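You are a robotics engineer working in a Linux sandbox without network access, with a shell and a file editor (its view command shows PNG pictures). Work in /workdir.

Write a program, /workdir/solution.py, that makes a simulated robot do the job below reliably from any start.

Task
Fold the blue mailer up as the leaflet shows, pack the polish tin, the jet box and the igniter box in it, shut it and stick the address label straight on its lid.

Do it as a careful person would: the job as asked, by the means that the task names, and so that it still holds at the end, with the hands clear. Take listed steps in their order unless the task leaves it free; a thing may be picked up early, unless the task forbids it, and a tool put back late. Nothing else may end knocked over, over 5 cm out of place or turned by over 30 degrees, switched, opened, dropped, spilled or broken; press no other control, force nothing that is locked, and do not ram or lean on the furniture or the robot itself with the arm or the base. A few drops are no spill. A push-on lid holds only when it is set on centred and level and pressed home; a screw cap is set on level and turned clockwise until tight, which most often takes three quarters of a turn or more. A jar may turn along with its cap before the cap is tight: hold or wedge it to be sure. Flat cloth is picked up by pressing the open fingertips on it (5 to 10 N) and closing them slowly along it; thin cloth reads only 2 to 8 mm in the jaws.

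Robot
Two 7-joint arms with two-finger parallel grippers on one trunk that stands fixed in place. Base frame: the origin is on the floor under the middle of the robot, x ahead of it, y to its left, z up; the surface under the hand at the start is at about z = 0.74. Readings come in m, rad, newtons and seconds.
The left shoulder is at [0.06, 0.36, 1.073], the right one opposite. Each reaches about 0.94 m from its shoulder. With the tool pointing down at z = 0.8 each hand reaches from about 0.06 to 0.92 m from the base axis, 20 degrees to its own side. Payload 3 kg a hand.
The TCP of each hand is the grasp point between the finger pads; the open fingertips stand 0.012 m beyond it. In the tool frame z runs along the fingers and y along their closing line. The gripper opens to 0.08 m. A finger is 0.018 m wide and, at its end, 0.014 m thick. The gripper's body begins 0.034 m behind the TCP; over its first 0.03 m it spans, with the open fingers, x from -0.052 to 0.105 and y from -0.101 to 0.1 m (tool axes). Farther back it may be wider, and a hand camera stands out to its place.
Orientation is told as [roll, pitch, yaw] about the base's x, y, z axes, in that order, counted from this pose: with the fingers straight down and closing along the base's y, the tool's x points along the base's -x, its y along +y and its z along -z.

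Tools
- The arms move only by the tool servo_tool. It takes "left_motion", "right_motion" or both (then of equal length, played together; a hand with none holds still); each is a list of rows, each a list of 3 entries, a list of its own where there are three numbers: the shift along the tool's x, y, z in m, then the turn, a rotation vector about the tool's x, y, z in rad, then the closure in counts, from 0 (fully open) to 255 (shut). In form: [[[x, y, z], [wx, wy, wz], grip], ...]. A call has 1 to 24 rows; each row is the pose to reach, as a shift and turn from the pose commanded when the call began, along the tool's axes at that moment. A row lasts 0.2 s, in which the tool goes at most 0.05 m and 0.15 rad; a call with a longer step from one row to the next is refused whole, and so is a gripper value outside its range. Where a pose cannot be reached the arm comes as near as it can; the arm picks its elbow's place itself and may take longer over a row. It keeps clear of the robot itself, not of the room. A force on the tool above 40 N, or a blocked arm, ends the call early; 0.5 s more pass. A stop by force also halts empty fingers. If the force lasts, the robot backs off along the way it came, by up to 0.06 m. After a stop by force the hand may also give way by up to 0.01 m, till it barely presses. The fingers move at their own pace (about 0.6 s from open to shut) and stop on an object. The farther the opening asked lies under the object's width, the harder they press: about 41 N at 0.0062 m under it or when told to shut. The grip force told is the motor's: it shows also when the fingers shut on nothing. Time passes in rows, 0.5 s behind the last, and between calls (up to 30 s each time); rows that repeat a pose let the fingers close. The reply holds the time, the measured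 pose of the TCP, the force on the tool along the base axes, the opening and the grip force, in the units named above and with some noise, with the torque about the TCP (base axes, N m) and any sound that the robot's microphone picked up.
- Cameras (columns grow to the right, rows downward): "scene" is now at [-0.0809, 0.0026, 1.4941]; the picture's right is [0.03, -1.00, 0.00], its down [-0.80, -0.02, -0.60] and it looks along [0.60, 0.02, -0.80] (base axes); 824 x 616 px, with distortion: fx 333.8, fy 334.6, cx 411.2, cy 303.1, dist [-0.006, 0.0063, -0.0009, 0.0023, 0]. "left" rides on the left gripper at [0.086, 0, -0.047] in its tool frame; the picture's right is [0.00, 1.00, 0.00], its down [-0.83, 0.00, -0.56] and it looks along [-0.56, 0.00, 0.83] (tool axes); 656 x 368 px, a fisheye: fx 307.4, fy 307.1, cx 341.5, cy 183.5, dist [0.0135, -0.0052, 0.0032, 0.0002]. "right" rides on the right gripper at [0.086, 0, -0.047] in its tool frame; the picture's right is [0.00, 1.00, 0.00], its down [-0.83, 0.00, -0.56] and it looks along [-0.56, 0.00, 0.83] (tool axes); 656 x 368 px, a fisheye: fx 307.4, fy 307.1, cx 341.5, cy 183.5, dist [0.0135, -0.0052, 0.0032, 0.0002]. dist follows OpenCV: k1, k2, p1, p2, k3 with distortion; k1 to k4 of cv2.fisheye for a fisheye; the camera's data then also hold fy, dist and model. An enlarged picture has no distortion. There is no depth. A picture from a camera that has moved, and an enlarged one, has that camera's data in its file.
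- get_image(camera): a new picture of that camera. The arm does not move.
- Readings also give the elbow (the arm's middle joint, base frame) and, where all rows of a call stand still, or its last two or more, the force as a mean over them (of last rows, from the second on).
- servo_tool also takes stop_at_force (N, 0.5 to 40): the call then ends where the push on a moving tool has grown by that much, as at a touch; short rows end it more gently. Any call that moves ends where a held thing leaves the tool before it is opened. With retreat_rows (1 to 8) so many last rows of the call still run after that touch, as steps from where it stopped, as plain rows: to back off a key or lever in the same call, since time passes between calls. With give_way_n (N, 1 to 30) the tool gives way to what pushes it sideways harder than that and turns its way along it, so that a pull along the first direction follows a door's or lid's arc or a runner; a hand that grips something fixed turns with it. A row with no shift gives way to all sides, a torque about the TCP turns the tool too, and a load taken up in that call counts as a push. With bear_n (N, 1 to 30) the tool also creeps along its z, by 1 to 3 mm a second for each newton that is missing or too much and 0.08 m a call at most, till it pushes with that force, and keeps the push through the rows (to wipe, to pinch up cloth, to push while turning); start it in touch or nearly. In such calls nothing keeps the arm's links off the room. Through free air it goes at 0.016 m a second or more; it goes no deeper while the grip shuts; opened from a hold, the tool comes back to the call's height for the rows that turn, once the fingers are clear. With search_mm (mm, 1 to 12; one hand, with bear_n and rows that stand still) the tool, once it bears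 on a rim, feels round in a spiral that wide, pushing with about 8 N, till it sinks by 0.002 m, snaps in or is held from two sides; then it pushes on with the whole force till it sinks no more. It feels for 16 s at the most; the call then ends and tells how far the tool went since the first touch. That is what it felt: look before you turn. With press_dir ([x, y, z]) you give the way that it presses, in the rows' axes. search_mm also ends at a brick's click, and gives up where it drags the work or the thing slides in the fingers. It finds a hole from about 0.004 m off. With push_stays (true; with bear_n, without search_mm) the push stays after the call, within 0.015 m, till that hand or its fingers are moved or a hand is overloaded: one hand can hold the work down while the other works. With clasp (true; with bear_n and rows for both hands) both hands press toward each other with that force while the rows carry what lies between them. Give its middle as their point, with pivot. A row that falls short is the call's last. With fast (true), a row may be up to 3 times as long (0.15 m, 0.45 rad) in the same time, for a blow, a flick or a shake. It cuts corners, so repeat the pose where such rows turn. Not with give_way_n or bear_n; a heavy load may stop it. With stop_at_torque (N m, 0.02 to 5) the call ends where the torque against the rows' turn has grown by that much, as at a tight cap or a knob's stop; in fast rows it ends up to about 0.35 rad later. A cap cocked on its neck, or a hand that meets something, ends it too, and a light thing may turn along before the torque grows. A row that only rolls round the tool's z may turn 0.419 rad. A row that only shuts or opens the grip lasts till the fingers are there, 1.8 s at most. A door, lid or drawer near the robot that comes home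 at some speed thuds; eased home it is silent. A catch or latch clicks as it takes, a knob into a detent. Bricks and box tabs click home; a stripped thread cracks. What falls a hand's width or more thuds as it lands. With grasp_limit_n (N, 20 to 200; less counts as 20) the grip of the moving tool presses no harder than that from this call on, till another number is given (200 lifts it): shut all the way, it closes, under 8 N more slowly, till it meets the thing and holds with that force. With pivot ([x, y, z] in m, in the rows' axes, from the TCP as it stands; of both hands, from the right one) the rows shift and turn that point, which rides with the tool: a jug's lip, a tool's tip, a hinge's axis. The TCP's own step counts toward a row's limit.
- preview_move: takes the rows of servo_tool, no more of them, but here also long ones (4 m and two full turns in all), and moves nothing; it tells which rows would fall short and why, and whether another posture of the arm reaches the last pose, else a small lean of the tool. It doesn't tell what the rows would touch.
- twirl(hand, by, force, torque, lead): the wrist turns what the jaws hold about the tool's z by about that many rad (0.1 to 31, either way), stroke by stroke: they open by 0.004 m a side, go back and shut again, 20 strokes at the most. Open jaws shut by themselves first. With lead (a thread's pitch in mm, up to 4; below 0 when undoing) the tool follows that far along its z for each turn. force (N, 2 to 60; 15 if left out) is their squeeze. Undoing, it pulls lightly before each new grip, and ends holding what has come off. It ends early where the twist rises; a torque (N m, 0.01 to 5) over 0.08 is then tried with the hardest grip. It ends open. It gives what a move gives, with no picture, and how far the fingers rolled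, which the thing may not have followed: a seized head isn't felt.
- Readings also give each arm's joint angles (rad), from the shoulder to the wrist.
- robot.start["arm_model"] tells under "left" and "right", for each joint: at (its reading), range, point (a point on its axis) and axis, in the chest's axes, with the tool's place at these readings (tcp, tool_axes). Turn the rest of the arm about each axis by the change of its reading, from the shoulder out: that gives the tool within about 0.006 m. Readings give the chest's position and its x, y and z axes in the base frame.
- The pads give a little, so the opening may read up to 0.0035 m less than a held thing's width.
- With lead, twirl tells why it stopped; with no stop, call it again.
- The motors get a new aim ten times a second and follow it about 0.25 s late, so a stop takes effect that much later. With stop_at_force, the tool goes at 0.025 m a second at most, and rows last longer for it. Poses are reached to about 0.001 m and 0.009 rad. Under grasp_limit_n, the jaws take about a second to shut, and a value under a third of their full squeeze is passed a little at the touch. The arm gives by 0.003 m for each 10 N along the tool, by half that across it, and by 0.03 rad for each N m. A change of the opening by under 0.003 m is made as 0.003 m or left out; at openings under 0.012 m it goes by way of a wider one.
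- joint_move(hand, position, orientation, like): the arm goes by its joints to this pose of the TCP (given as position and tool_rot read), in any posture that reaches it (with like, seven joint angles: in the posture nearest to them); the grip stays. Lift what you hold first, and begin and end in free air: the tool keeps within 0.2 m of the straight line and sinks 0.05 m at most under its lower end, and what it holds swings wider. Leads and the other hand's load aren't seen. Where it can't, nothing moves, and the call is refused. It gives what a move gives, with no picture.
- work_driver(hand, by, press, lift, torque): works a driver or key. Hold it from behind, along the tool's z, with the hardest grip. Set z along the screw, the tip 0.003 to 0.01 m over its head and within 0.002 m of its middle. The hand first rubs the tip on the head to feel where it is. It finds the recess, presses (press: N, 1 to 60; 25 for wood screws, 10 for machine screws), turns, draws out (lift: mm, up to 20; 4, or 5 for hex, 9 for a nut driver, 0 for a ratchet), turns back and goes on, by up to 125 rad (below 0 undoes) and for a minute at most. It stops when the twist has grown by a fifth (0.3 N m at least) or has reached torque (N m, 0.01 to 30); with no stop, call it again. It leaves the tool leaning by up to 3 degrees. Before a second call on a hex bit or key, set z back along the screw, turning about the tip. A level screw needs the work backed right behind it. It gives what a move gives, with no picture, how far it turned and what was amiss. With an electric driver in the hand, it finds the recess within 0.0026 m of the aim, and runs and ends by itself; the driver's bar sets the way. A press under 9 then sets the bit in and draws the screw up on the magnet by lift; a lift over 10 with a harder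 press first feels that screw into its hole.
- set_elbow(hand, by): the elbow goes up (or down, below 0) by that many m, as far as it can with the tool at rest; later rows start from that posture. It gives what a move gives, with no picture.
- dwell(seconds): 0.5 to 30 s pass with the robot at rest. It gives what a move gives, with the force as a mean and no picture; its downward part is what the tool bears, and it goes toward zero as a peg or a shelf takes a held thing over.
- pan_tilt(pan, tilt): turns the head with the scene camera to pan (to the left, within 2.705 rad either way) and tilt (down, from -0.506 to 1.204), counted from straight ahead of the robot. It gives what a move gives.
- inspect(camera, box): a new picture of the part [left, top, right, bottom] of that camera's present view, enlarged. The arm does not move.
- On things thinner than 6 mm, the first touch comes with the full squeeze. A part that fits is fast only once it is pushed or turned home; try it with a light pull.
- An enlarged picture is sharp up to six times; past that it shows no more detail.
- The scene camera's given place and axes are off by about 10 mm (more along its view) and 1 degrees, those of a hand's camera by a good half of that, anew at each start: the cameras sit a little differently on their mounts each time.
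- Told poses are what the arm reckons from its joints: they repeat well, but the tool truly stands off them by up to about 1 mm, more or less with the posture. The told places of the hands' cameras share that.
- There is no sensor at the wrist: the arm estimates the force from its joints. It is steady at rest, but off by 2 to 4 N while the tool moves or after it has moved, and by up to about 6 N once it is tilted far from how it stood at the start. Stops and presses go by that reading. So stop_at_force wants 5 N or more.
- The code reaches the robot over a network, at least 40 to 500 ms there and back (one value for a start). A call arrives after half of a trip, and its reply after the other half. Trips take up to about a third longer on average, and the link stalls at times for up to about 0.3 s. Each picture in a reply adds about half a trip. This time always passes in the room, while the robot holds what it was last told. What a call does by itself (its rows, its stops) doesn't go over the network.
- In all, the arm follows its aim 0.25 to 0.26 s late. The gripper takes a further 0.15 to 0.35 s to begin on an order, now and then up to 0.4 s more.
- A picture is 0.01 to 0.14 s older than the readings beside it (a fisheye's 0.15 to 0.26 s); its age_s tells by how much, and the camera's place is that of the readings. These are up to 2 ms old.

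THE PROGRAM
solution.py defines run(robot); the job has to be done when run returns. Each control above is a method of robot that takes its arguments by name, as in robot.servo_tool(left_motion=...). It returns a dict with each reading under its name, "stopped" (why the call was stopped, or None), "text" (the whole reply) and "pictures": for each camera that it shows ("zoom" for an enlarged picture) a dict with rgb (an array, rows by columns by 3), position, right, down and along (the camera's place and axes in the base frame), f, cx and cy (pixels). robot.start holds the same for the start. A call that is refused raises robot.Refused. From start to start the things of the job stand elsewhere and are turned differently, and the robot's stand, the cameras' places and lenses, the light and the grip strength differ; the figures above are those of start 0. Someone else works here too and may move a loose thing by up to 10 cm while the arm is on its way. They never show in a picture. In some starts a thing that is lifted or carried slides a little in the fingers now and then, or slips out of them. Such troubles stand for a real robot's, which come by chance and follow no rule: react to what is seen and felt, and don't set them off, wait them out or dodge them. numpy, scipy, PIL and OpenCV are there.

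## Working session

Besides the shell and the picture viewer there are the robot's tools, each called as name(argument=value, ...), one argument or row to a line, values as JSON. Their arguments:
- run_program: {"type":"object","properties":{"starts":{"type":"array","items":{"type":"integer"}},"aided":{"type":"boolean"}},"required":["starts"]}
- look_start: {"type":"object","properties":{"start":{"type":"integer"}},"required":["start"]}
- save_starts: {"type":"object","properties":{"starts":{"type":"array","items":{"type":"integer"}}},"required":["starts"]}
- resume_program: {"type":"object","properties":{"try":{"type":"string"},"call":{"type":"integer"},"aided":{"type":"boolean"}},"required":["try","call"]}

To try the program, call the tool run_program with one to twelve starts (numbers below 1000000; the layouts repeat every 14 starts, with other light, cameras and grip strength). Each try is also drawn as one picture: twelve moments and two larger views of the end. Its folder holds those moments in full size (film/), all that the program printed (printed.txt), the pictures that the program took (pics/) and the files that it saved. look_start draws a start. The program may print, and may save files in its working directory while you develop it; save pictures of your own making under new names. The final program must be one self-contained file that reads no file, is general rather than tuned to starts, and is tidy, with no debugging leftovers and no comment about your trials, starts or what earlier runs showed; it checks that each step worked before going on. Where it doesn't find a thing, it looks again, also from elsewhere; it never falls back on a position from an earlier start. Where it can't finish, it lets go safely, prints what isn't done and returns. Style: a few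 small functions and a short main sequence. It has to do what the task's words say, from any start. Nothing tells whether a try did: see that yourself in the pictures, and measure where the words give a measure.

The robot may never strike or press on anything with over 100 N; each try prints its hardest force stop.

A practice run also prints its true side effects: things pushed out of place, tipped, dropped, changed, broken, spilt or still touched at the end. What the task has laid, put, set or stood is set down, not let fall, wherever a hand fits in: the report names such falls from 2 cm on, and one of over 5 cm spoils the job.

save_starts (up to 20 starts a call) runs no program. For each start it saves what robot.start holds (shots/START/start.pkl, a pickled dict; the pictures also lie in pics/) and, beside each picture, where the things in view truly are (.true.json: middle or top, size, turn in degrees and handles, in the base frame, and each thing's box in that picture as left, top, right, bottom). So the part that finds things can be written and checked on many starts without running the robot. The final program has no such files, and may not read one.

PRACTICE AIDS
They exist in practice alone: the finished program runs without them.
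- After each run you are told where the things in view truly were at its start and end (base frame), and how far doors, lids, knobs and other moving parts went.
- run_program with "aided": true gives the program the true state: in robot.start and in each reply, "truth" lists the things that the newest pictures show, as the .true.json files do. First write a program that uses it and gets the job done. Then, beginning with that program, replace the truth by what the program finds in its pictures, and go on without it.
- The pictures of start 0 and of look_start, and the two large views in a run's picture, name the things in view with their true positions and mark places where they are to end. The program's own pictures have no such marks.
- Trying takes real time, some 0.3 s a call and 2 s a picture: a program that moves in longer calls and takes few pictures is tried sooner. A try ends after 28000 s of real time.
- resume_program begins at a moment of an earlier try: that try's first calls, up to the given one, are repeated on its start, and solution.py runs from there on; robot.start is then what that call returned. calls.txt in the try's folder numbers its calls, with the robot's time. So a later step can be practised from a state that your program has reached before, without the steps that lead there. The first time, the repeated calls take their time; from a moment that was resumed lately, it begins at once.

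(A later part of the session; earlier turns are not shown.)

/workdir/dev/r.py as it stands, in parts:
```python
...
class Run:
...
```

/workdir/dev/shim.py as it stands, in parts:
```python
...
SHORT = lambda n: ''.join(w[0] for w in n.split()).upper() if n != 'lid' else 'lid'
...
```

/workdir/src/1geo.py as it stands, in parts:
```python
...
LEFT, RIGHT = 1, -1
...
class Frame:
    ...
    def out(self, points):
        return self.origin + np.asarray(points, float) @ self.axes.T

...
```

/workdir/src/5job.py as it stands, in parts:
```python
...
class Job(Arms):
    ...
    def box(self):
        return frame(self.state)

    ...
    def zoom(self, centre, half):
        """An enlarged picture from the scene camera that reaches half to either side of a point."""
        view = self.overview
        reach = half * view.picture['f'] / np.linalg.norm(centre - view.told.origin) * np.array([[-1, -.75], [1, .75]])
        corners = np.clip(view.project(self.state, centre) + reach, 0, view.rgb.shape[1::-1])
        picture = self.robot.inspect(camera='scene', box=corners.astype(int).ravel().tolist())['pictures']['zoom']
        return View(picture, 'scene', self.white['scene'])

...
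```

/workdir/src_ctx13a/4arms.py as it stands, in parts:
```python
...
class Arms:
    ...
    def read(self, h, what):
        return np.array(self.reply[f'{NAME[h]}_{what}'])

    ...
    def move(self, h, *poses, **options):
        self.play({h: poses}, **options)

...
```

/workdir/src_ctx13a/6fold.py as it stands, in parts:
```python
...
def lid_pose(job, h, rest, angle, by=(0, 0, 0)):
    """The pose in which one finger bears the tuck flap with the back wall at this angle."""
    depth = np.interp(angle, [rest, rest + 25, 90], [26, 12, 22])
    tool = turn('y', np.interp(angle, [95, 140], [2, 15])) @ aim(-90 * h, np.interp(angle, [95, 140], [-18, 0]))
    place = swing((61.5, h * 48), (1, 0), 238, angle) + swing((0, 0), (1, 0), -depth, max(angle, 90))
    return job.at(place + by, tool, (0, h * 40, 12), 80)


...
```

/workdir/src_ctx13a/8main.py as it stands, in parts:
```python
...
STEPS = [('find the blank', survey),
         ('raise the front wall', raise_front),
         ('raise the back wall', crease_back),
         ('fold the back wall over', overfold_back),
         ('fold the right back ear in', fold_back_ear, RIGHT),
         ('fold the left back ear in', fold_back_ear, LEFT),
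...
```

```bash
cd /workdir && sed -n '68,72p;97,100p' runs/121_start40/calls.txt; cat > dev/x5.py <<'E'
def only(job):
    h = RIGHT; rest = min(job.state['back wall'], 64)
    A = [*np.arange(rest, rest + 16, 2), *np.arange(rest + 16, 101, 5)]
    job.move(h, *[lid_pose(job, h, rest, a) for a in A])
    for a in (105, 110, 115, 120, 125):
        job.move(h, *[lid_pose(job, h, rest, a)] * 3); job.zoom(job.box.out((0, 120, 120)), 200); T = job.robot.truth
        print('\n', a, job.read(LEFT, 'force'), job.read(RIGHT, 'force'), {SHORT(n): t['now'] for n, t in T.items() if abs(t.get('now', 0)) > 1}, end='')
STEPS[3] = ('l', only)
E
./build resume=121_start40:3 call=69 upto=3 extra=dev/x5.py
```

```text
68 122.7 s servo_tool
69 126.9 s servo_tool
70 132.4 s servo_tool
71 133.2 s servo_tool
72 135.1 s servo_tool
97 171.7 s servo_tool
98 176.0 s servo_tool
99 181.0 s servo_tool
100 181.8 s servo_tool
resume 121_start40 call 69
```

resume_program(
  try="121_start40",
  call=69,
  aided=true,
)

```text
start 40: the program ran to its end; ended at 138 s after 11 calls; force stops 1, the hardest at 40 N; side effects: kit box flap is still touched; picture: runs/122_start40/film.png
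truly, at the start (base frame, m): blue mailer middle [0.426, 0.08, 0.741], turned -90.0 degrees; polish tin middle [0.575, 0.406, 0.757], turned -86.0 degrees; blue mailer inside top [0.43, 0.08, 0.743], turned -90.0 degrees; jet box middle [0.391, 0.349, 0.757], turned 112.0 degrees; igniter box middle [0.495, 0.401, 0.757], turned -90.0 degrees; address label middle [0.494, -0.261, 0.815], turned -113.0 degrees; blue mailer right back ear middle [0.518, -0.042, 0.741], turned to 0.0 degrees (shut 90.0, open 0.0); blue mailer right lid wing middle [0.612, -0.03, 0.741], turned to 0.0 degrees (shut 90.0, open 0.0); blue mailer back wall middle [0.519, 0.08, 0.741], turned to -0.0 degrees (shut 90.0, open 0.0); blue mailer right outer wall middle [0.426, -0.05, 0.741], turned to 0.0 degrees (shut 90.0, open 0.0); blue mailer lid middle [0.61, 0.08, 0.741], turned to -0.0 degrees (shut 90.0, open 0.0); blue mailer right wall top middle [0.426, -0.085, 0.741], turned to 0.0 degrees (shut 90.0, open 0.0); blue mailer left inner wall middle [0.425, 0.279, 0.741], turned to 0.0 degrees (shut 90.0, open 0.0); blue mailer right inner wall middle [0.426, -0.119, 0.741], turned to 0.0 degrees (shut 90.0, open 0.0); blue mailer left wall top middle [0.425, 0.245, 0.741], turned to 0.0 degrees (shut 90.0, open 0.0); spares board middle [0.503, 0.401, 0.744], turned -86.0 degrees
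truly, at the end (base frame, m): blue mailer middle [0.429, 0.078, 0.741], turned -121.0 degrees; polish tin middle [0.575, 0.406, 0.757], turned -86.0 degrees; blue mailer inside top [0.432, 0.076, 0.743], turned -121.0 degrees; jet box middle [0.391, 0.349, 0.757], turned 112.0 degrees; igniter box middle [0.495, 0.401, 0.757], turned -90.0 degrees; address label middle [0.494, -0.261, 0.815], turned -113.0 degrees; blue mailer left inner wall middle [0.531, 0.249, 0.741], turned to 0.0 degrees (shut 90.0, open 0.0); blue mailer left wall top middle [0.514, 0.219, 0.741], turned to -0.0 degrees (shut 90.0, open 0.0); blue mailer tuck flap middle [0.433, 0.076, 0.943], turned to -16.1 degrees (shut 90.0, open 0.0); blue mailer left outer wall middle [0.496, 0.189, 0.741], turned to 0.0 degrees (shut 90.0, open 0.0); blue mailer left front ear middle [0.422, 0.224, 0.765], turned to 0.0 degrees (shut 90.0, open 0.0); blue mailer right lid wing middle [0.394, -0.03, 0.86], turned to 0.1 degrees (shut 90.0, open 0.0); blue mailer lid middle [0.451, 0.065, 0.859], turned to 4.0 degrees (shut 90.0, open 0.0); blue mailer left back ear middle [0.537, 0.156, 0.771], turned to 0.7 degrees (shut 90.0, open 0.0); spares board middle [0.503, 0.401, 0.744], turned -86.0 degrees; blue mailer left lid wing middle [0.507, 0.16, 0.86], turned to 0.6 degrees (shut 90.0, open 0.0)
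truly, parts that move: blue mailer right back ear turns from 90 (shut) to 0 (open) degrees: 0 at the start, 0 to 0.1 on the way, 0.1 at the end; blue mailer right lid wing turns from 90 (shut) to 0 (open) degrees: 0 at the start, 0 to 0.1 on the way, 0.1 at the end; blue mailer back wall turns from 90 (shut) to 0 (open) degrees: -0 at the start, -0 to 39.7 on the way, 26.2 at the end; blue mailer right outer wall turns from 90 (shut) to 0 (open) degrees: 0 at the start, 0 to 0.2 on the way, 0.1 at the end; blue mailer lid turns from 90 (shut) to 0 (open) degrees: -0 at the start, -0.1 to 9 on the way, 4 at the end; blue mailer right wall top turns from 90 (shut) to 0 (open) degrees: 0 at the start, 0 to 0 on the way, -0 at the end; blue mailer left inner wall turns from 90 (shut) to 0 (open) degrees: 0 at the start, 0 to 1.8 on the way, 0 at the end; blue mailer right inner wall turns from 90 (shut) to 0 (open) degrees: 0 at the start, 0 to 0 on the way, -0 at the end
 #3@69
 105 [-4.   3.2 23.6] [1.5 0.7 2.3] {'TF': 2.4, 'lid': 8.6}
 110 [-4.   3.1 23.3] [2.1 1.3 1.1] {'TF': 2.3, 'lid': 8.3}
 115 [-0.6  1.1 22.6] [17.  -1.3  2.4] {'TF': -10.6, 'lid': 8.2}
 120 [ 2.5  0.2 22.6] [13.5 -4.8  8.6] {'LIW': 1.8, 'TF': -25.1, 'LW': -1.8, 'lid': 4.2}  STOP 79 ['only:1249'] row 3 (left hand): the force on th
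Trouble: stopped in row 3 (left hand): the force on the tool passed its limit at 40 N (the readings are from after the stop); the commanded pose is now the measured one
  at (475 74 -8) ERR 45.9 -4.3 z-0.7 y22.7 TF=0/-16 lid=0/4
Not done: l, fold the right back ear in, fold the left back ear in, fold the front wall over, fold the left front ear in, fold the right front ear in, fold the left side wall, fold the right side wall, pack the polish tin, pack the jet box, pack the igniter box, set the mailer clear of the label feeder, fold the left wing in, shut the lid, stick the label on
```

```bash
cd /workdir && python3 - <<'E'
exec(open('/workdir/dev/r.py').read()); R = Run('122_start40')
cv2.imwrite('a.png', np.hstack([cv2.resize(cv2.imread(f), (600, 446)) for f in R.files[1:4]]))
for d in sorted(glob.glob('runs/1[12][015]_*')):
    S = Run(d[5:]); c = [c for c in S.L['calls'] if c['where'][0].startswith('press') and any('overfold_back' in w for w in c['where'])]
    if c: print(d[5:], [round(c[0]['box'][k]) for k in ('x', 'y', 'yaw')], c[0]['left_joint angles'], c[0]['left_elbow'])
E
```

```text
110_start25 [497, -34, 1] [0.527, 0.487, -0.075, 2.41, 0.161, 0.248, -1.244] [0.254, 0.2548, 1.3141]
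110_start27 [513, -3, 1] [0.232, 0.494, 0.089, 2.395, -0.176, 0.26, -1.077] [0.274, 0.3019, 1.3121]
110_start28 [497, 22, 3] [0.274, 0.45, 0.028, 2.491, -0.058, 0.201, -1.171] [0.263, 0.2999, 1.322]
115_start29 [499, -54, 1] [0.278, 0.51, 0.138, 2.368, -0.244, 0.278, -0.929] [0.274, 0.2868, 1.309]
115_start30 [495, -31, 2] [0.239, 0.483, 0.133, 2.423, -0.25, 0.246, -0.944] [0.27, 0.297, 1.3151]
115_start31 [491, 3, 3] [0.452, 0.45, -0.059, 2.496, 0.161, 0.201, -1.276] [0.2521, 0.2721, 1.322]
115_start32 [479, 58, 0] [0.443, 0.433, -0.134, 2.543, 0.323, 0.18, -1.562] [0.251, 0.281, 1.3262]
115_start33 [472, 45, -5] [0.218, 0.443, 0.035, 2.506, -0.073, 0.194, -1.344] [0.2651, 0.312, 1.323]
115_start34 [517, -2, 1] [0.12, 0.504, 0.173, 2.384, -0.309, 0.272, -0.974] [0.2811, 0.3191, 1.3099]
121_start35 [493, 7, 3] [0.248, 0.45, 0.072, 2.494, -0.15, 0.199, -1.052] [0.2638, 0.302, 1.3222]
121_start36 [461, -103, -2] [0.642, 0.497, -0.052, 2.384, 0.103, 0.262, -1.103] [0.241, 0.23, 1.312]
121_start37 [496, -6, 3] [0.164, 0.468, 0.152, 2.461, -0.311, 0.227, -0.918] [0.2701, 0.313, 1.3179]
121_start38 [495, 72, 4] [0.349, 0.428, -0.094, 2.55, 0.211, 0.171, -1.45] [0.256, 0.297, 1.326]
121_start39 [499, -32, 0] [0.531, 0.492, -0.094, 2.396, 0.162, 0.258, -1.283] [0.2548, 0.254, 1.3131]
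121_start40 [475, 74, -8] [0.375, 0.459, -0.124, 2.478, 0.258, 0.215, -1.703] [0.262, 0.291, 1.3199]
121_start41 [519, -1, 1] [0.223, 0.497, 0.091, 2.382, -0.164, 0.265, -1.094] [0.276, 0.3029, 1.3112]
121_start42 [497, 22, 3] [0.41, 0.447, -0.065, 2.498, 0.141, 0.202, -1.311] [0.255, 0.2811, 1.322]
```

View /workdir/a.png

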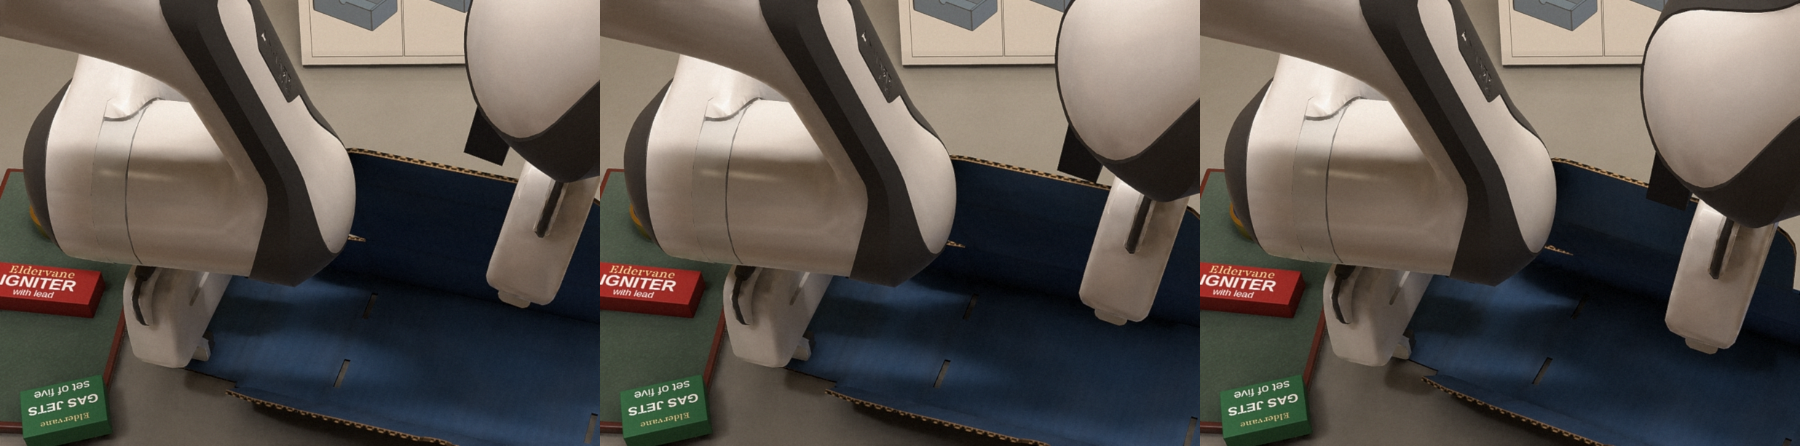

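```bash
cd /workdir; ls; wc -l src/*; cat build
```

```text
__pycache__
a.png
all.png
b.png
build
dev
geo0.py
mk
mont
pics
pr
rect.py
runs
shots
solution.py
src
src_089
src_ctx13a
start0
t.py
  104 src/1geo.py
  162 src/2see.py
   65 src/3things.py
   95 src/4arms.py
  140 src/5job.py
  297 src/6fold.py
  236 src/7pack.py
   58 src/8main.py
 1157 total
#!/usr/bin/env python3
"""build [final] [assist] [tries] [upto=N] [resume=RUN:STEP [call=N]] -> solution.py"""
import sys, glob, pickle, py_compile, numpy as np
a = dict((x.split('=') + [1])[:2] for x in sys.argv[1:])
s = ''.join(open(f).read() for f in sorted(glob.glob('/workdir/src/*.py')))
def plain(v): return {k: plain(x) for k, x in v.items()} if isinstance(v, dict) else v.tolist() if isinstance(v, (np.ndarray, np.generic)) else v
if 'final' not in a:
    R = None
    if 'resume' in a:
        d, k = a['resume'].split(':'); d = glob.glob(f'/workdir/runs/{d}*')[0]
        R = plain([x for x in pickle.load(open(d + '/log.pkl', 'rb'))['steps'] if x['step'] == int(k)][0])
        if 'call' in a:
            L = pickle.load(open(d + '/log.pkl', 'rb')); c = [c for c in L['calls'] if c['n'] == int(a['call'])][0]
            R.update(call=c['n'], state=plain(c['box']), gap={h: round(80 - c['rows'][n + '_motion'][-1][2] * 80 / 255, 1) if n + '_motion' in c['rows'] else 0 for h, n in ((1, 'left'), (-1, 'right'))})
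        print('resume', d.split('/')[-1], 'call', R['call'])
    s += f"\nASSIST, TRIES, UPTO, RESUME = {'assist' in a}, {3 if 'tries' in a else 1}, {a.get('upto', 99)}, {R!r}\n" + open('/workdir/dev/shim.py').read()
    if 'extra' in a: s += open(a['extra']).read()
open('/workdir/solution.py', 'w').write(s); py_compile.compile('/workdir/solution.py', doraise=True)
```

```bash
cd /workdir; cat src/1geo.py src/2see.py src/3things.py
```

```text
"""Folds the blue mailer, packs it, shuts it and labels it.

Lengths are in mm and angles in degrees. A thing's own frame has u ahead, v to the left and z up; a hand is also the sign
of its side. The hinges of the mailer are named as its panels, and count from 0 in the flat blank.
"""
import contextlib
import itertools
import re
from collections import namedtuple

import cv2
import numpy as np
from scipy.optimize import minimize
from scipy.spatial.transform import Rotation

LEFT, RIGHT = 1, -1
NAME = {LEFT: 'left', RIGHT: 'right'}
DOWN = np.diag([-1., 1., -1.])
UP = np.array([0., 0., 1.])
TABLE = 740
TIP = (0, 0, 12)
LENS = (86, 0, -47)
SIGHT = (-.56, 0, .83)
POSTURE = [0, -.47, 0, 2.58, 0, 1.04, 0]


class Trouble(Exception):
    """A step did not work."""


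def require(condition, trouble):
    if not condition:
        raise Trouble(trouble)


# ---------------------------------------------------------------- geometry

def sin(degrees):
    return np.sin(np.radians(degrees))


def cos(degrees):
    return np.cos(np.radians(degrees))


def turn(axis, degrees):
    c, s, i = cos(degrees), sin(degrees), 'xyz'.index(axis)
    return np.roll([[1, 0, 0], [0, c, -s], [0, s, c]], (i, i), (0, 1))


def aim(yaw=0, lean=0, roll=0):
    """Tool axes: at yaw 0 the camera is on the robot's side, lean raises the camera, roll tips the closing line."""
    return turn('z', yaw) @ turn('y', lean) @ turn('x', roll) @ DOWN


class Frame:
    def __init__(self, origin, axes):
        self.origin, self.axes = np.array(origin, float), axes

    def out(self, points):
        return self.origin + np.asarray(points, float) @ self.axes.T

    def into(self, points):
        return (np.asarray(points, float) - self.origin) @ self.axes

    def turned(self, about, axis, degrees):
        axes = self.axes @ turn(axis, degrees)
        return Frame(self.out(about) - axes @ about, axes)

    def pose(self, place, tool, point=TIP, gap=None):
        """The hand's pose that brings a point of the tool to a place in this frame; without a gap the jaws stay as they are."""
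        return self.out(np.asarray(place, float) - tool @ point), self.axes @ tool, gap

    def carry(self, goal, pose):
        """Where a hand's pose goes when this frame is taken to the goal."""
        return goal.out(self.into(pose[0])), goal.axes @ self.axes.T @ pose[1], pose[2]


def frame(state):
    axes = turn('z', state['yaw']) @ turn('y', state.get('pitch', 0)) @ turn('x', state.get('roll', 0))
    return Frame([state[k] for k in 'xyz'], axes)


def swing(hinge, out, radius, angle):
    """The point of a panel at a radius from its level hinge; out is the way that the panel points when it lies flat."""
    return np.array([*(np.array(hinge) + np.array(out) * radius * cos(angle)), radius * sin(angle)])


def lowest(tool, gap=0):
    """The point of the fingertips that meets a level surface first."""
    dip = np.sign(np.round(tool[2, :2], 2))
    return np.array([-9 * dip[0], -(gap / 2 + 14) * dip[1], 12])


def behind(point, push, tool):
    """Where the middle of a fingertip is that pushes a point of the card this way."""
    return point - np.array(push) * (1.5 + np.abs(push @ tool[:, :2]) @ (9, 7))


def finger(side, gap):
    """The middle of one fingertip."""
    return 0, side * (gap / 2 + 7), 12


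# ---------------------------------------------------------------- seeing

MOUNTS = {(camera, i): 10 if i < 3 else 1 for camera in ('scene', 'left', 'right') for i in range(6)}


class View:
    """A picture and its camera. A state holds each camera's mounting error under (camera, 0..5)."""

    def __init__(self, picture, camera, white=1):
        self.picture, self.camera = picture, camera
        self.rgb = cv2.GaussianBlur((picture['rgb'] / white).astype(np.float32), (0, 0), .7)
        self.told = Frame(np.array(picture['position']) * 1000, np.column_stack([picture[k] for k in ('right', 'down', 'along')]))

    def eye(self, state):
        error = [state.get((self.camera, i), 0.) for i in range(6)]
        return Frame(self.told.out(error[:3]), self.told.axes @ Rotation.from_rotvec(np.radians(error[3:])).as_matrix())

    def project(self, state, points):
        p, lens = self.eye(state).into(points), self.picture
        flat, k = p[..., :2] / np.maximum(p[..., 2:], 1), lens.get('dist', np.zeros(5))
        q = (flat ** 2).sum(-1, keepdims=True) + 1e-12
        if lens.get('model') == 'fisheye':
            angle = np.arctan(np.sqrt(q))
            flat = flat * angle * np.polyval([*k[::-1], 1], angle ** 2) / np.sqrt(q)
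        else:
            skew = np.array([k[3], k[2]])
            flat = flat * (1 + k[0] * q + k[1] * q * q + 2 * (flat @ skew)[..., None]) + skew * q
        return flat * [lens['f'], lens.get('fy', lens['f'])] + [lens['cx'], lens['cy']]

    def colours(self, pixels):
        return cv2.remap(self.rgb, pixels.astype(np.float32), None, cv2.INTER_LINEAR, borderValue=(np.nan,) * 3)


class Shape:
    """A thing of one colour, as a tree of convex panels: name -> (parent, hinge's middle, way out, corners, cut edges).

    Where the tint only tells the thing from its border, core is a colour that it has to show as well.
    """

    def __init__(self, panels, tint, size, thickness=0, fold=0, band=5, core=None):
        self.panels, self.tint, self.size, self.half, self.fold, self.band = panels, tint, size, thickness / 2, fold, band
        self.core, self.sides, rows = core, [], []
        for i, (_, _, _, corners, cut) in enumerate(panels.values()):
            a = np.array(corners, float)
            along = np.roll(a, -1, 0) - a
            outward = along[:, ::-1] * [1, -1] / np.hypot(*along.T)[:, None]
            outward *= np.sign(((a - a.mean(0)) * outward).sum(1))[:, None]
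            self.sides.append((outward, (a * outward).sum(1)))
            for j, count in enumerate(np.ceil(np.hypot(*along.T) / (2 + self.half))):
                rows += [(i, j in cut, *(a[j] + along[j] * k / count), 0, *outward[j], 0) for k in np.arange(.5, count)]
        rows = np.array(rows)
        self.owner, self.cut, self.points, self.outward = rows[:, 0].astype(int), rows[:, 1] > 0, rows[:, 2:5], rows[:, 5:]

    def frames(self, state):
        found = {None: frame(state)}
        for name, (parent, hinge, way, _, _) in self.panels.items():
            axes = found[parent].axes @ turn('z', way) @ turn('y', -state.get(name, self.fold if parent else 0))
            found[name] = Frame(found[parent].out((*hinge, 0 if parent else self.half)), axes)
        return list(found.values())[1:]

    def edges(self, state, eye):
        """Points along the edges of the faces that are turned to the eye, and at each the ways out of the face and along its edge."""
        frames = self.frames(state)
        origins, axes = np.array([f.origin for f in frames]), np.array([f.axes for f in frames])
        origins += axes[..., 2] * self.half * np.sign(((eye - origins) * axes[..., 2]).sum(1))[:, None]
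        spun = lambda vectors: np.einsum('nij,nj->ni', axes[self.owner], vectors)
        return origins[self.owner] + spun(self.points), spun(self.outward), spun(np.cross(UP, self.outward))

    def depth(self, state, eye, points):
        """How far behind each point the eye's ray meets the thing first."""
        nearest = np.full(len(points), np.inf)
        for panel, (outward, limit) in zip(self.frames(state), self.sides):
            start, rays = panel.into(eye), (points - eye) @ panel.axes
            share = (np.sign(start[2]) * self.half - start[2]) / (rays[:, 2] + 1e-9)
            inside = ((start[:2] + share[:, None] * rays[:, :2]) @ outward.T <= limit).all(1) & (share > 0)
            nearest[inside] = np.minimum(nearest, share)[inside]
        return (nearest - 1) * np.linalg.norm(points - eye, axis=1)

    def outline(self, state, eye):
        """The edges, and which of them show from the eye as a border of the thing's colour."""
        points, outward, along = self.edges(state, eye)
        rim = self.cut & ((self.half == 0) | (((eye - points) * outward).sum(1) > .3 * np.linalg.norm(eye - points, axis=1)))
        free = np.isinf(self.depth(state, eye, points + outward * (1 + self.half)))
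        return points, outward, along, (rim | free) & (self.depth(state, eye, points) > -2)


def match(shape, view, state, reach):
    """For the edge points that should show: their index, the picture's normal there, and the nearest border of the colour."""
    points, outward, along, shown = shape.outline(state, view.eye(state).origin)
    pixels = view.project(state, points)
    normal = view.project(state, points + outward) - pixels
    tangent = view.project(state, points + along) - pixels
    across = tangent[:, ::-1] * [1, -1] / (np.hypot(*tangent.T)[:, None] + 1e-9)
    across *= np.sign((across * normal).sum(1))[:, None]
    steps = np.arange(-reach - 2, reach + 2.1, .5)
    tint = shape.tint(view.colours(pixels[:, None] + across[:, None] * steps[:, None]))
    shown &= np.isfinite(tint[:, len(steps) // 2])
    border = (tint[:, 4:-5] > 0) & (tint[:, 5:-4] <= 0) & (tint[:, :-9] > 0)
    nearest = np.where(border, np.abs(steps[4:-5] + .25), np.inf).argmin(1)
    window = nearest[:, None] + np.arange(9)
    fall = np.nan_to_num(np.take_along_axis(-np.diff(tint), window, 1)).clip(0) ** 2 + 1e-12
    offset = np.where(border.any(1), (fall * (steps[window] + .25)).sum(1) / fall.sum(1), np.nan)
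    return np.flatnonzero(shown), across[shown], (pixels + across * offset[:, None])[shown], offset[shown]


def fit(shape, views, start, spread, reaches=(16, 8, 8, 4, 4, 3)):
    """Varies the entries named in spread, held toward start by those spreads, till the edges lie on those in the views."""
    names, scale, change = list(spread), np.array(list(spread.values()), float), np.zeros(len(spread))
    varied = lambda change: {**start, **{n: start.get(n, 0) + d for n, d in zip(names, change * scale)}}
    for reach in reaches:
        found = [[a[np.isfinite(m[3])] for a in m] for m in (match(shape, view, varied(change), reach) for view in views)]

        def misses(change):
            state = varied(change)
            return np.concatenate([((view.project(state, shape.edges(state, view.eye(state).origin)[0][index]) - border) * across).sum(1)
                                   for view, (index, across, border, _) in zip(views, found)])
        miss = misses(change)
        slope = np.column_stack([(misses(change + step) - miss) / 1e-3 for step in np.eye(len(names)) * 1e-3])
        step = np.zeros(len(names))
        for width in reach / np.array([1, 2, 3, 4, 4]):
            weighted = slope.T / (1 + ((miss + slope @ step) / width) ** 2) ** 2 / width ** 2 / 3
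            step = -np.linalg.solve(weighted @ slope + np.eye(len(names)), weighted @ miss + change)
        change = change + step
    return varied(change)


def support(shape, view, state):
    """The share of the edge points that should show which lie on a border of the colour."""
    offset = match(shape, view, state, 2)[3]
    return np.isfinite(offset).sum() / max(len(offset), 1)


def ground(centre, half, cell):
    """A level square grid of points around a centre."""
    ticks = np.arange(-(half // cell), half // cell + 1) * cell
    return np.stack([*np.meshgrid(ticks, ticks, indexing='ij'), np.zeros((len(ticks),) * 2)], -1) + centre


def table_colour(view):
    """The table is the commonest light colour in front of the robot; all colours are measured against it."""
    seen = view.colours(view.project({}, ground((0, 0, 0), 500, 20) * [.4, 1, 1] + (620, 0, TABLE))).reshape(-1, 3)
    low, high = np.nanpercentile(seen[:, 0], [60, 85])
    return np.median(seen[(seen[:, 0] >= low) & (seen[:, 0] <= high)], 0)


def search(shape, view, state, radius, yaws):
    """The place and turn within a radius where the thing's silhouette covers its colour best, and a score up to 1."""
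    centre, eye, best = frame(state).origin, view.eye(state).origin, (-1, state)
    size, cell = shape.size, 1.5 + 2 * shape.half
    colours, patch = view.colours(view.project(state, ground(centre, radius + size, cell))), ground(centre, size, cell)
    cover = lambda measure, weights: cv2.matchTemplate((measure(colours) > 0).astype(np.float32), weights, cv2.TM_CCORR)
    for yaw in yaws:
        inside = np.isfinite(shape.depth({**state, 'yaw': yaw}, eye, patch.reshape(-1, 3))).reshape(patch.shape[:2]).astype(np.float32)
        band = cv2.dilate(inside, cv2.getStructuringElement(cv2.MORPH_ELLIPSE, (shape.band,) * 2)) - inside
        scores = cover(shape.tint, inside / inside.sum() - band / band.sum())
        if shape.core:
            scores *= cover(shape.core, inside / inside.sum()) > .35
        x, y = centre[:2] + (np.array(np.unravel_index(scores.argmax(), scores.shape)) - (len(scores) - 1) / 2) * cell
        best = max(best, (scores.max(), {**state, 'x': x, 'y': y, 'yaw': yaw}), key=lambda pair: pair[0])
    return best[1], best[0]


def tint(*rules):
    """A measure that is positive where, for each rule, the weighted red, green and blue pass its last number."""
    rules = np.array(rules, np.float32)
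    return lambda rgb: (rgb @ rules[:, :3].T - rules[:, 3]).min(-1)


def oblong(length, half_width, start=0):
    return [(start, -half_width), (length, -half_width), (length, half_width), (start, half_width)]


def mailer_panels():
    ear = [(0, -28.5), (4, -29), (54.5, -29), (58, -25.5), (58, 13.7), (32, 27), (0, 28.7)]
    wing = [(0, 3.2), (10, 4.6), (20, 10), (39, 27), (54.5, 53), (54.5, 94.3), (0, 113.8)]
    flap = [(0, -83), (40, -83), (51.7, -76), (57.2, -62), (57.2, 62), (51.7, 76), (40, 83), (0, 83)]
    inner = [(0, -59.3), (61.3, -56.5), (61.3, 56.5), (0, 59.3)]
    flipped = lambda corners, sign: [(t, sign * w) for t, w in corners]
    panels = {'base': (None, (0, 0), 0, oblong(61.5, 98, -61.5), []),
              'front wall': ('base', (-61.5, 0), 180, oblong(62.9, 96.5), [1]),
              'back wall': ('base', (61.5, 0), 0, oblong(63, 96.5), []),
              'lid': ('back wall', (63, 0), 0, oblong(119.6, 88.5), []),
              'tuck flap': ('lid', (119.6, 0), 0, flap, range(7))}
    for h, side in NAME.items():
        panels.update({f'{side} front ear': ('front wall', (32.2, -h * 95), -h * 90, flipped(ear, h), range(6)),
                       f'{side} back ear': ('back wall', (32.2, h * 95), h * 90, flipped(ear, -h), range(6)),
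                       f'{side} wing': ('lid', (0, h * 87), h * 90, flipped(wing, -h), range(6)),
                       f'{side} wall': ('base', (0, h * 98.3), h * 90, oblong(63.1, 63.5), [0, 2]),
                       f'{side} wall top': (f'{side} wall', (63.1, 0), 0, oblong(6.8, 59.5), [0, 2]),
                       f'{side} inner wall': (f'{side} wall top', (6.8, 0), 0, inner, range(3))})
    return panels


def sheet_panels(corners):
    return {'top': (None, (0, 0), 0, corners, range(len(corners)))}


def block_panels(corners, height):
    panels = {'top': (None, (0, 0), 0, corners, [])}
    for i, (a, b) in enumerate(zip(np.array(corners), np.roll(corners, -1, 0))):
        panels[i] = ('top', (a + b) / 2, np.degrees(np.arctan2(*(a + b)[::-1])), oblong(height, np.linalg.norm(b - a) / 2), [])
    return panels


def disc(radius, step):
    return [(radius * cos(a), radius * sin(a)) for a in range(0, 360, step)]


MAILER = Shape(mailer_panels(), tint((-.55, -.5, 1, .06)), 330, thickness=3)
LABEL = Shape(sheet_panels(oblong(47.5, 35, -47.5)), tint((1, 0, 0, 1)), 75, band=11)
TIN = Shape(sheet_panels(disc(24, 15)), lambda rgb: rgb[..., 2] - .85 * rgb[..., :2].min(-1), 40, core=tint((-1, 0, 1, 0), (0, -1, 1, 0)))
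UPTURNED_TIN = Shape(block_panels(disc(27, 30), 17), tint((1, -1, 0, 0), (0, 1, -1.6, .02)), 50, fold=-90, band=9)
JETS = Shape(block_panels(oblong(28, 20, -28), 17), tint((-1, .73, 0, .01), (0, 1, -1, 0)), 60, fold=-90, band=9)
IGNITER = Shape(block_panels(oblong(42.5, 16, -42.5), 17), tint((1, -.95, -.95, .03), (0, -3.5, 5, 0)), 70, fold=-90)

# half length, half width, about how high the top is over the table, and the least score of a true sighting
Thing = namedtuple('Thing', 'shapes length width height score')
THINGS = {'polish tin': Thing([TIN, UPTURNED_TIN], 27, 27, 23, .5), 'jet box': Thing([JETS], 28, 20, 23, .35),
          'igniter box': Thing([IGNITER], 42.5, 16, 25, .3), 'label': Thing([LABEL], 47.5, 35, 75, .64)}
# an item's place across the mailer, the roll of the hand that puts it there, and a colour that it shows from any side
ITEMS = {'polish tin': (39, 12, tint((1, 0, -1.3, .04))), 'jet box': (-45, -12, JETS.tint), 'igniter box': (-6, 0, IGNITER.tint)}

# The room (u from, u to, v from, v to) that the mailer and the hands need while it is open, half folded, packed and shut.
ROOM_OPEN = [(-85, 60, -298, 0), (-85, 76, -243, 243), (0, 172, -233, 165), (0, 240, -152, 152), (0, 312, -95, 95)]
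ROOM_HALF = [(-85, 76, -243, 112), (-58, 8, -378, 0), (0, 130, -170, 170)]
ROOM_PACK = [(-75, 85, -112, 112), (50, 75, -145, 145)]
ROOM_SHUT = [(-75, 130, -200, 112), (40, 145, -262, 100)]
```

```bash
cd /workdir; cat src/4arms.py src/5job.py
```

```text
# ---------------------------------------------------------------- moving

class Arms:
    """Takes the hands through poses (position, tool axes, gap or None) in the base frame."""

    def __init__(self, robot):
        self.robot, self.reply, self.clicks = robot, robot.start, 0
        self.gap = {h: 80 for h in NAME}
        self.goal = {h: self.measured(h) for h in NAME}

    def read(self, h, what):
        return np.array(self.reply[f'{NAME[h]}_{what}'])

    def measured(self, h):
        return self.read(h, 'position') * 1000, Rotation.from_euler('xyz', self.read(h, 'tool_rot')).as_matrix() @ DOWN, None

    def opening(self, h):
        return self.read(h, 'opening') * 1000

    def fill_in(self, paths, step):
        """The paths with so many poses between that none lies more than a step or 8 degrees from the one before."""
        dense = {h: [] for h in paths}
        for legs in zip(*[zip([self.goal[h], *path], path) for h, path in paths.items()]):
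            spins = [Rotation.from_matrix(a[1].T @ b[1]).as_rotvec() for a, b in legs]
            lengths = [np.linalg.norm(b[0] - a[0]) / step for a, b in legs] + [np.linalg.norm(spin) / .14 for spin in spins]
            count = max(int(np.ceil(max(lengths) - 1e-3)), 1)
            for h, (a, b), spin in zip(paths, legs, spins):
                self.gap[h] = self.gap[h] if b[2] is None else b[2]
                dense[h] += [(a[0] + (b[0] - a[0]) * k, a[1] @ Rotation.from_rotvec(spin * k).as_matrix(), self.gap[h])
                             for k in np.arange(1, count + 1) / count]
        return dense

    def rows(self, h, poses):
        start, axes, _ = self.goal[h]
        return [[((p - start) @ axes / 1000).tolist(), Rotation.from_matrix(axes.T @ tool).as_rotvec().tolist(), 255 - 255 * float(gap) / 80]
                for p, tool, gap in poses]

    def send(self, paths, options):
        """One call of the servo; gives the number of rows that are done with."""
        self.reply = self.robot.servo_tool(**{f'{NAME[h]}_motion': self.rows(h, path) for h, path in paths.items()}, **options)
        self.clicks += self.reply['text'].count('click')
        stop = self.reply['stopped']
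        if stop:
            self.goal = {h: self.measured(h) for h in NAME}
            if 'left the tool' in stop:
                return max(int(re.search(r'row (\d+)', stop)[1]) - 1, 1)
            require('as was asked' in stop, stop)
            return 10 ** 6
        for h, path in paths.items():
            here, there = self.measured(h), path[-1]
            short = np.linalg.norm(here[0] - there[0]) > 17 or Rotation.from_matrix(here[1].T @ there[1]).magnitude() > .07
            self.goal[h] = here if short or 'bear_n' in options else (*there[:2], None)
            require(not short, f'the {NAME[h]} hand fell short')
        return 24

    def play(self, paths, step=40, **options):
        paths = self.fill_in(paths, step)
        while all(paths.values()):
            done = self.send({h: path[:24] for h, path in paths.items()}, options)
            paths = {h: path[done:] for h, path in paths.items()}

    def move(self, h, *poses, **options):
        self.play({h: poses}, **options)

    def shift(self, h, by, **options):
        self.move(h, (self.goal[h][0] + by, self.goal[h][1], None), **options)

    def jaws(self, h, gap):
        self.move(h, (*self.goal[h][:2], gap))

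    def holds(self, h, width):
        return abs(self.opening(h) - width) < 1.2 + width / 12

    def grip(self, h, width, what):
        self.jaws(h, 0)
        require(self.holds(h, width), f'the {what} is not in the jaws')

    def press(self, h, force):
        """Presses down with a force that stays till the hand is moved."""
        self.move(h, *[self.goal[h]] * 8, bear_n=force, press_dir=(-self.goal[h][1][2]).tolist(), push_stays=True)

    def let_off(self, h, by=(0, 0, 20)):
        self.shift(h, by)
        self.goal[h] = self.measured(h)

    def park(self, *hands):
        """Takes hands, or both, out of the scene camera's sight of the table, and their elbows back up."""
        self.play({h: [(np.array([450, h * 390, TABLE + 320]), aim(-h * 20), None)] for h in hands or NAME})
        for h in hands or NAME:
            if abs(self.read(h, 'joint angles')[0]) > .3:
                self.reply = self.robot.joint_move(hand=NAME[h], position=self.read(h, 'position').tolist(),
                                                   orientation=self.read(h, 'tool_rot').tolist(), like=POSTURE)
                self.goal[h] = self.measured(h)


# ---------------------------------------------------------------- keeping track

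class Job(Arms):
    """The arms, the cameras and what is known of the mailer."""

    def __init__(self, robot):
        super().__init__(robot)
        self.white, self.state, self.overview, self.clutter, self.loose = {}, {}, None, None, list(THINGS)

    @property
    def box(self):
        return frame(self.state)

    def at(self, *pose, **more):
        return self.box.pose(*pose, **more)

    def tip(self, h, point):
        place, axes, _ = self.measured(h)
        return self.box.into(place + axes @ point)

    def picture(self, camera):
        picture = self.robot.get_image(camera=camera)['pictures'][camera]
        if camera not in self.white:
            self.white[camera] = table_colour(View(picture, camera))
        return View(picture, camera, self.white[camera])

    def zoom(self, centre, half):
        """An enlarged picture from the scene camera that reaches half to either side of a point."""
        view = self.overview
        reach = half * view.picture['f'] / np.linalg.norm(centre - view.told.origin) * np.array([[-1, -.75], [1, .75]])
        corners = np.clip(view.project(self.state, centre) + reach, 0, view.rgb.shape[1::-1])
        picture = self.robot.inspect(camera='scene', box=corners.astype(int).ravel().tolist())['pictures']['zoom']
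        return View(picture, 'scene', self.white['scene'])

    def look(self, hinges={}, doubtful=None):
        """Parks the hands and finds the mailer anew, with the angles of hinges that are to be near the given ones."""
        self.park()
        view = self.zoom(self.box.out((40, 0, 40)), 310)
        self.state = track(view, {**self.state, **hinges}, hinges, doubtful)

    def confirm(self):
        """Makes sure, just before touching it, that nobody has moved the mailer."""
        seen, _ = search(MAILER, self.zoom(self.box.out((40, 0, 40)), 380), self.state, 120, [self.state['yaw']])
        require(np.linalg.norm(frame(seen).origin - self.box.origin) < 12, 'the mailer was moved')

    def placed(self, x, y, z, yaw=0):
        """The state of another thing, seen by the same cameras."""
        return {**{key: self.state[key] for key in MOUNTS}, 'x': x, 'y': y, 'z': z, 'yaw': yaw}


def track(view, state, hinges, doubtful):
    """Finds the mailer near its last place and fits the hinges; a doubtful one is also tried at all smaller angles."""
    def agreement(angle):
        offsets = match(MAILER, view, {**state, doubtful: angle}, 3)[3]
        return np.where(np.isfinite(offsets), 1, -1).sum() - .15 * abs(angle - state[doubtful])
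    state, score = search(MAILER, view, state, 120, state['yaw'] + np.arange(-12, 13, 3))
    require(score > .3, 'the mailer is not in sight')
    state = fit(MAILER, [view], state, {'x': 10, 'y': 10, 'yaw': 3})
    if doubtful:
        state[doubtful] = max(np.arange(state[doubtful] + 12, -30, -2), key=agreement)
    return fit(MAILER, [view], state, {'x': 10, 'y': 10, 'yaw': 3, **{name: 8 for name in hinges}})


def view_from_above(job, h, spot, yaw, height):
    tool = aim(-h * yaw, 15)
    sight = tool @ SIGHT
    job.move(h, *[job.at((*spot, 0) + sight / sight[2] * height, tool, LENS, 80)] * 2)
    return job.picture(NAME[h])


def find_blank(job):
    """Searches the table for the flat blank, turning the head if need be."""
    job.park()
    for pan in (None, 0, .5, -.5):
        if pan is not None:
            job.robot.pan_tilt(pan=pan, tilt=.9)
        job.overview = job.picture('scene')
        job.state, score = search(MAILER, job.overview, dict(x=500, y=0, z=TABLE, yaw=0), 400, range(-45, 46, 3))
        if score > .35:
            return
    raise Trouble('the blank is not in sight')


def survey(job):
    """Views the blank with all three cameras, which gives its place and how each camera sits on its mount."""
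    find_blank(job)
    views = [job.zoom(job.box.out((60, 0, 0)), 310)]
    for h in NAME:
        views += [view_from_above(job, h, (70, h * v), yaw, height) for v, yaw, height in ((190, 15, 340), (0, 15, 280), (50, 135, 340))]
        job.park(h)
    job.state = fit(MAILER, views, job.state, {**MOUNTS, 'x': 50, 'y': 50, 'z': 2, 'yaw': 5}, (40, 30, 20, 12, 8, 5, 3, 3, 2))
    require(all(support(MAILER, view, job.state) > .5 for view in views), 'the views of the blank do not agree')
    job.clutter = clutter(job, job.zoom(job.box.out((60, 0, 0)), 560))


def clutter(job, view):
    """The edges of all else on the table, and of the table itself, as points."""
    points, eye = ground(job.box.origin, 520, 4), view.eye(job.state).origin
    steep = cv2.morphologyEx(view.colours(view.project(job.state, points)), cv2.MORPH_GRADIENT, np.ones((3, 3))).max(-1) > .2
    card = np.isfinite(MAILER.depth(job.state, eye, points.reshape(-1, 3))).reshape(steep.shape)
    return points[steep & (cv2.dilate(card.astype(np.uint8), np.ones((7, 7))) == 0)]


def clearest(job, room, berth=0):
    """The place nearest to the best reach of both arms at which the mailer has this room, and the items a berth."""
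    view = job.zoom(job.box.out((60, 0, 0)), 560)
    found = {name: spot(job, name, view) for name in job.loose}
    rings = [outline(name, state, by) for name, state in found.items() if state for by in ({0, berth} if name in ITEMS else {6})]
    points = np.vstack([job.clutter, *rings])

    def cost(place):
        u, v, _ = Frame((*place[:2], 0), turn('z', place[2])).into(points).T
        inside = np.max([np.min([u - near, far - u, v - right, left - v], 0) for near, far, right, left in room], 0)
        return inside.clip(0).sum() + np.sum(((place - (490, 0, 2)) / (4, 10, 1.2)) ** 2)
    steps = np.vstack([np.zeros(3), np.diag([25, 25, 4])])
    starts = [(x, job.state['y'] + y, 0) for x in (job.state['x'], 490) for y in (-60, 0, 60)]
    best = min((minimize(cost, start, method='Nelder-Mead', options={'initial_simplex': start + steps}) for start in starts), key=lambda r: r.fun)
    return dict(zip(('x', 'y', 'yaw'), best.x))


def spot(job, name, view, near=None):
    """Searches a view for a thing: close to a place, or else on the side of the hand that takes it. An item may lie aslant."""
    thing = THINGS[name]
    x, y, radius = (560, 270, 300) if name in ITEMS else (660, -230, 400)
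    start = frame(near).origin if near else (x, y, job.state['z'] + thing.height)
    for shape, pitch in itertools.product(thing.shapes, (0, 28, -28) if name in ITEMS else [0]):
        yaws = range(-90, 90, 9) if pitch or thing.length > thing.width else [0]
        state, score = search(shape, view, {**job.placed(*start), 'pitch': pitch}, 130 if near else radius, yaws)
        if score > thing.score - abs(pitch) / 400:
            return {**state, 'shape': shape}
    return None


def outline(name, state, berth=0):
    """Points around a thing's top."""
    length, width = THINGS[name][1:3]
    ring = np.array([(cos(a), sin(a), 0) for a in range(0, 360, 8)])
    return frame(state).out(ring / (np.abs(ring).max(1)[:, None] if length > width else 1) * (length + berth, width + berth, 0))
```

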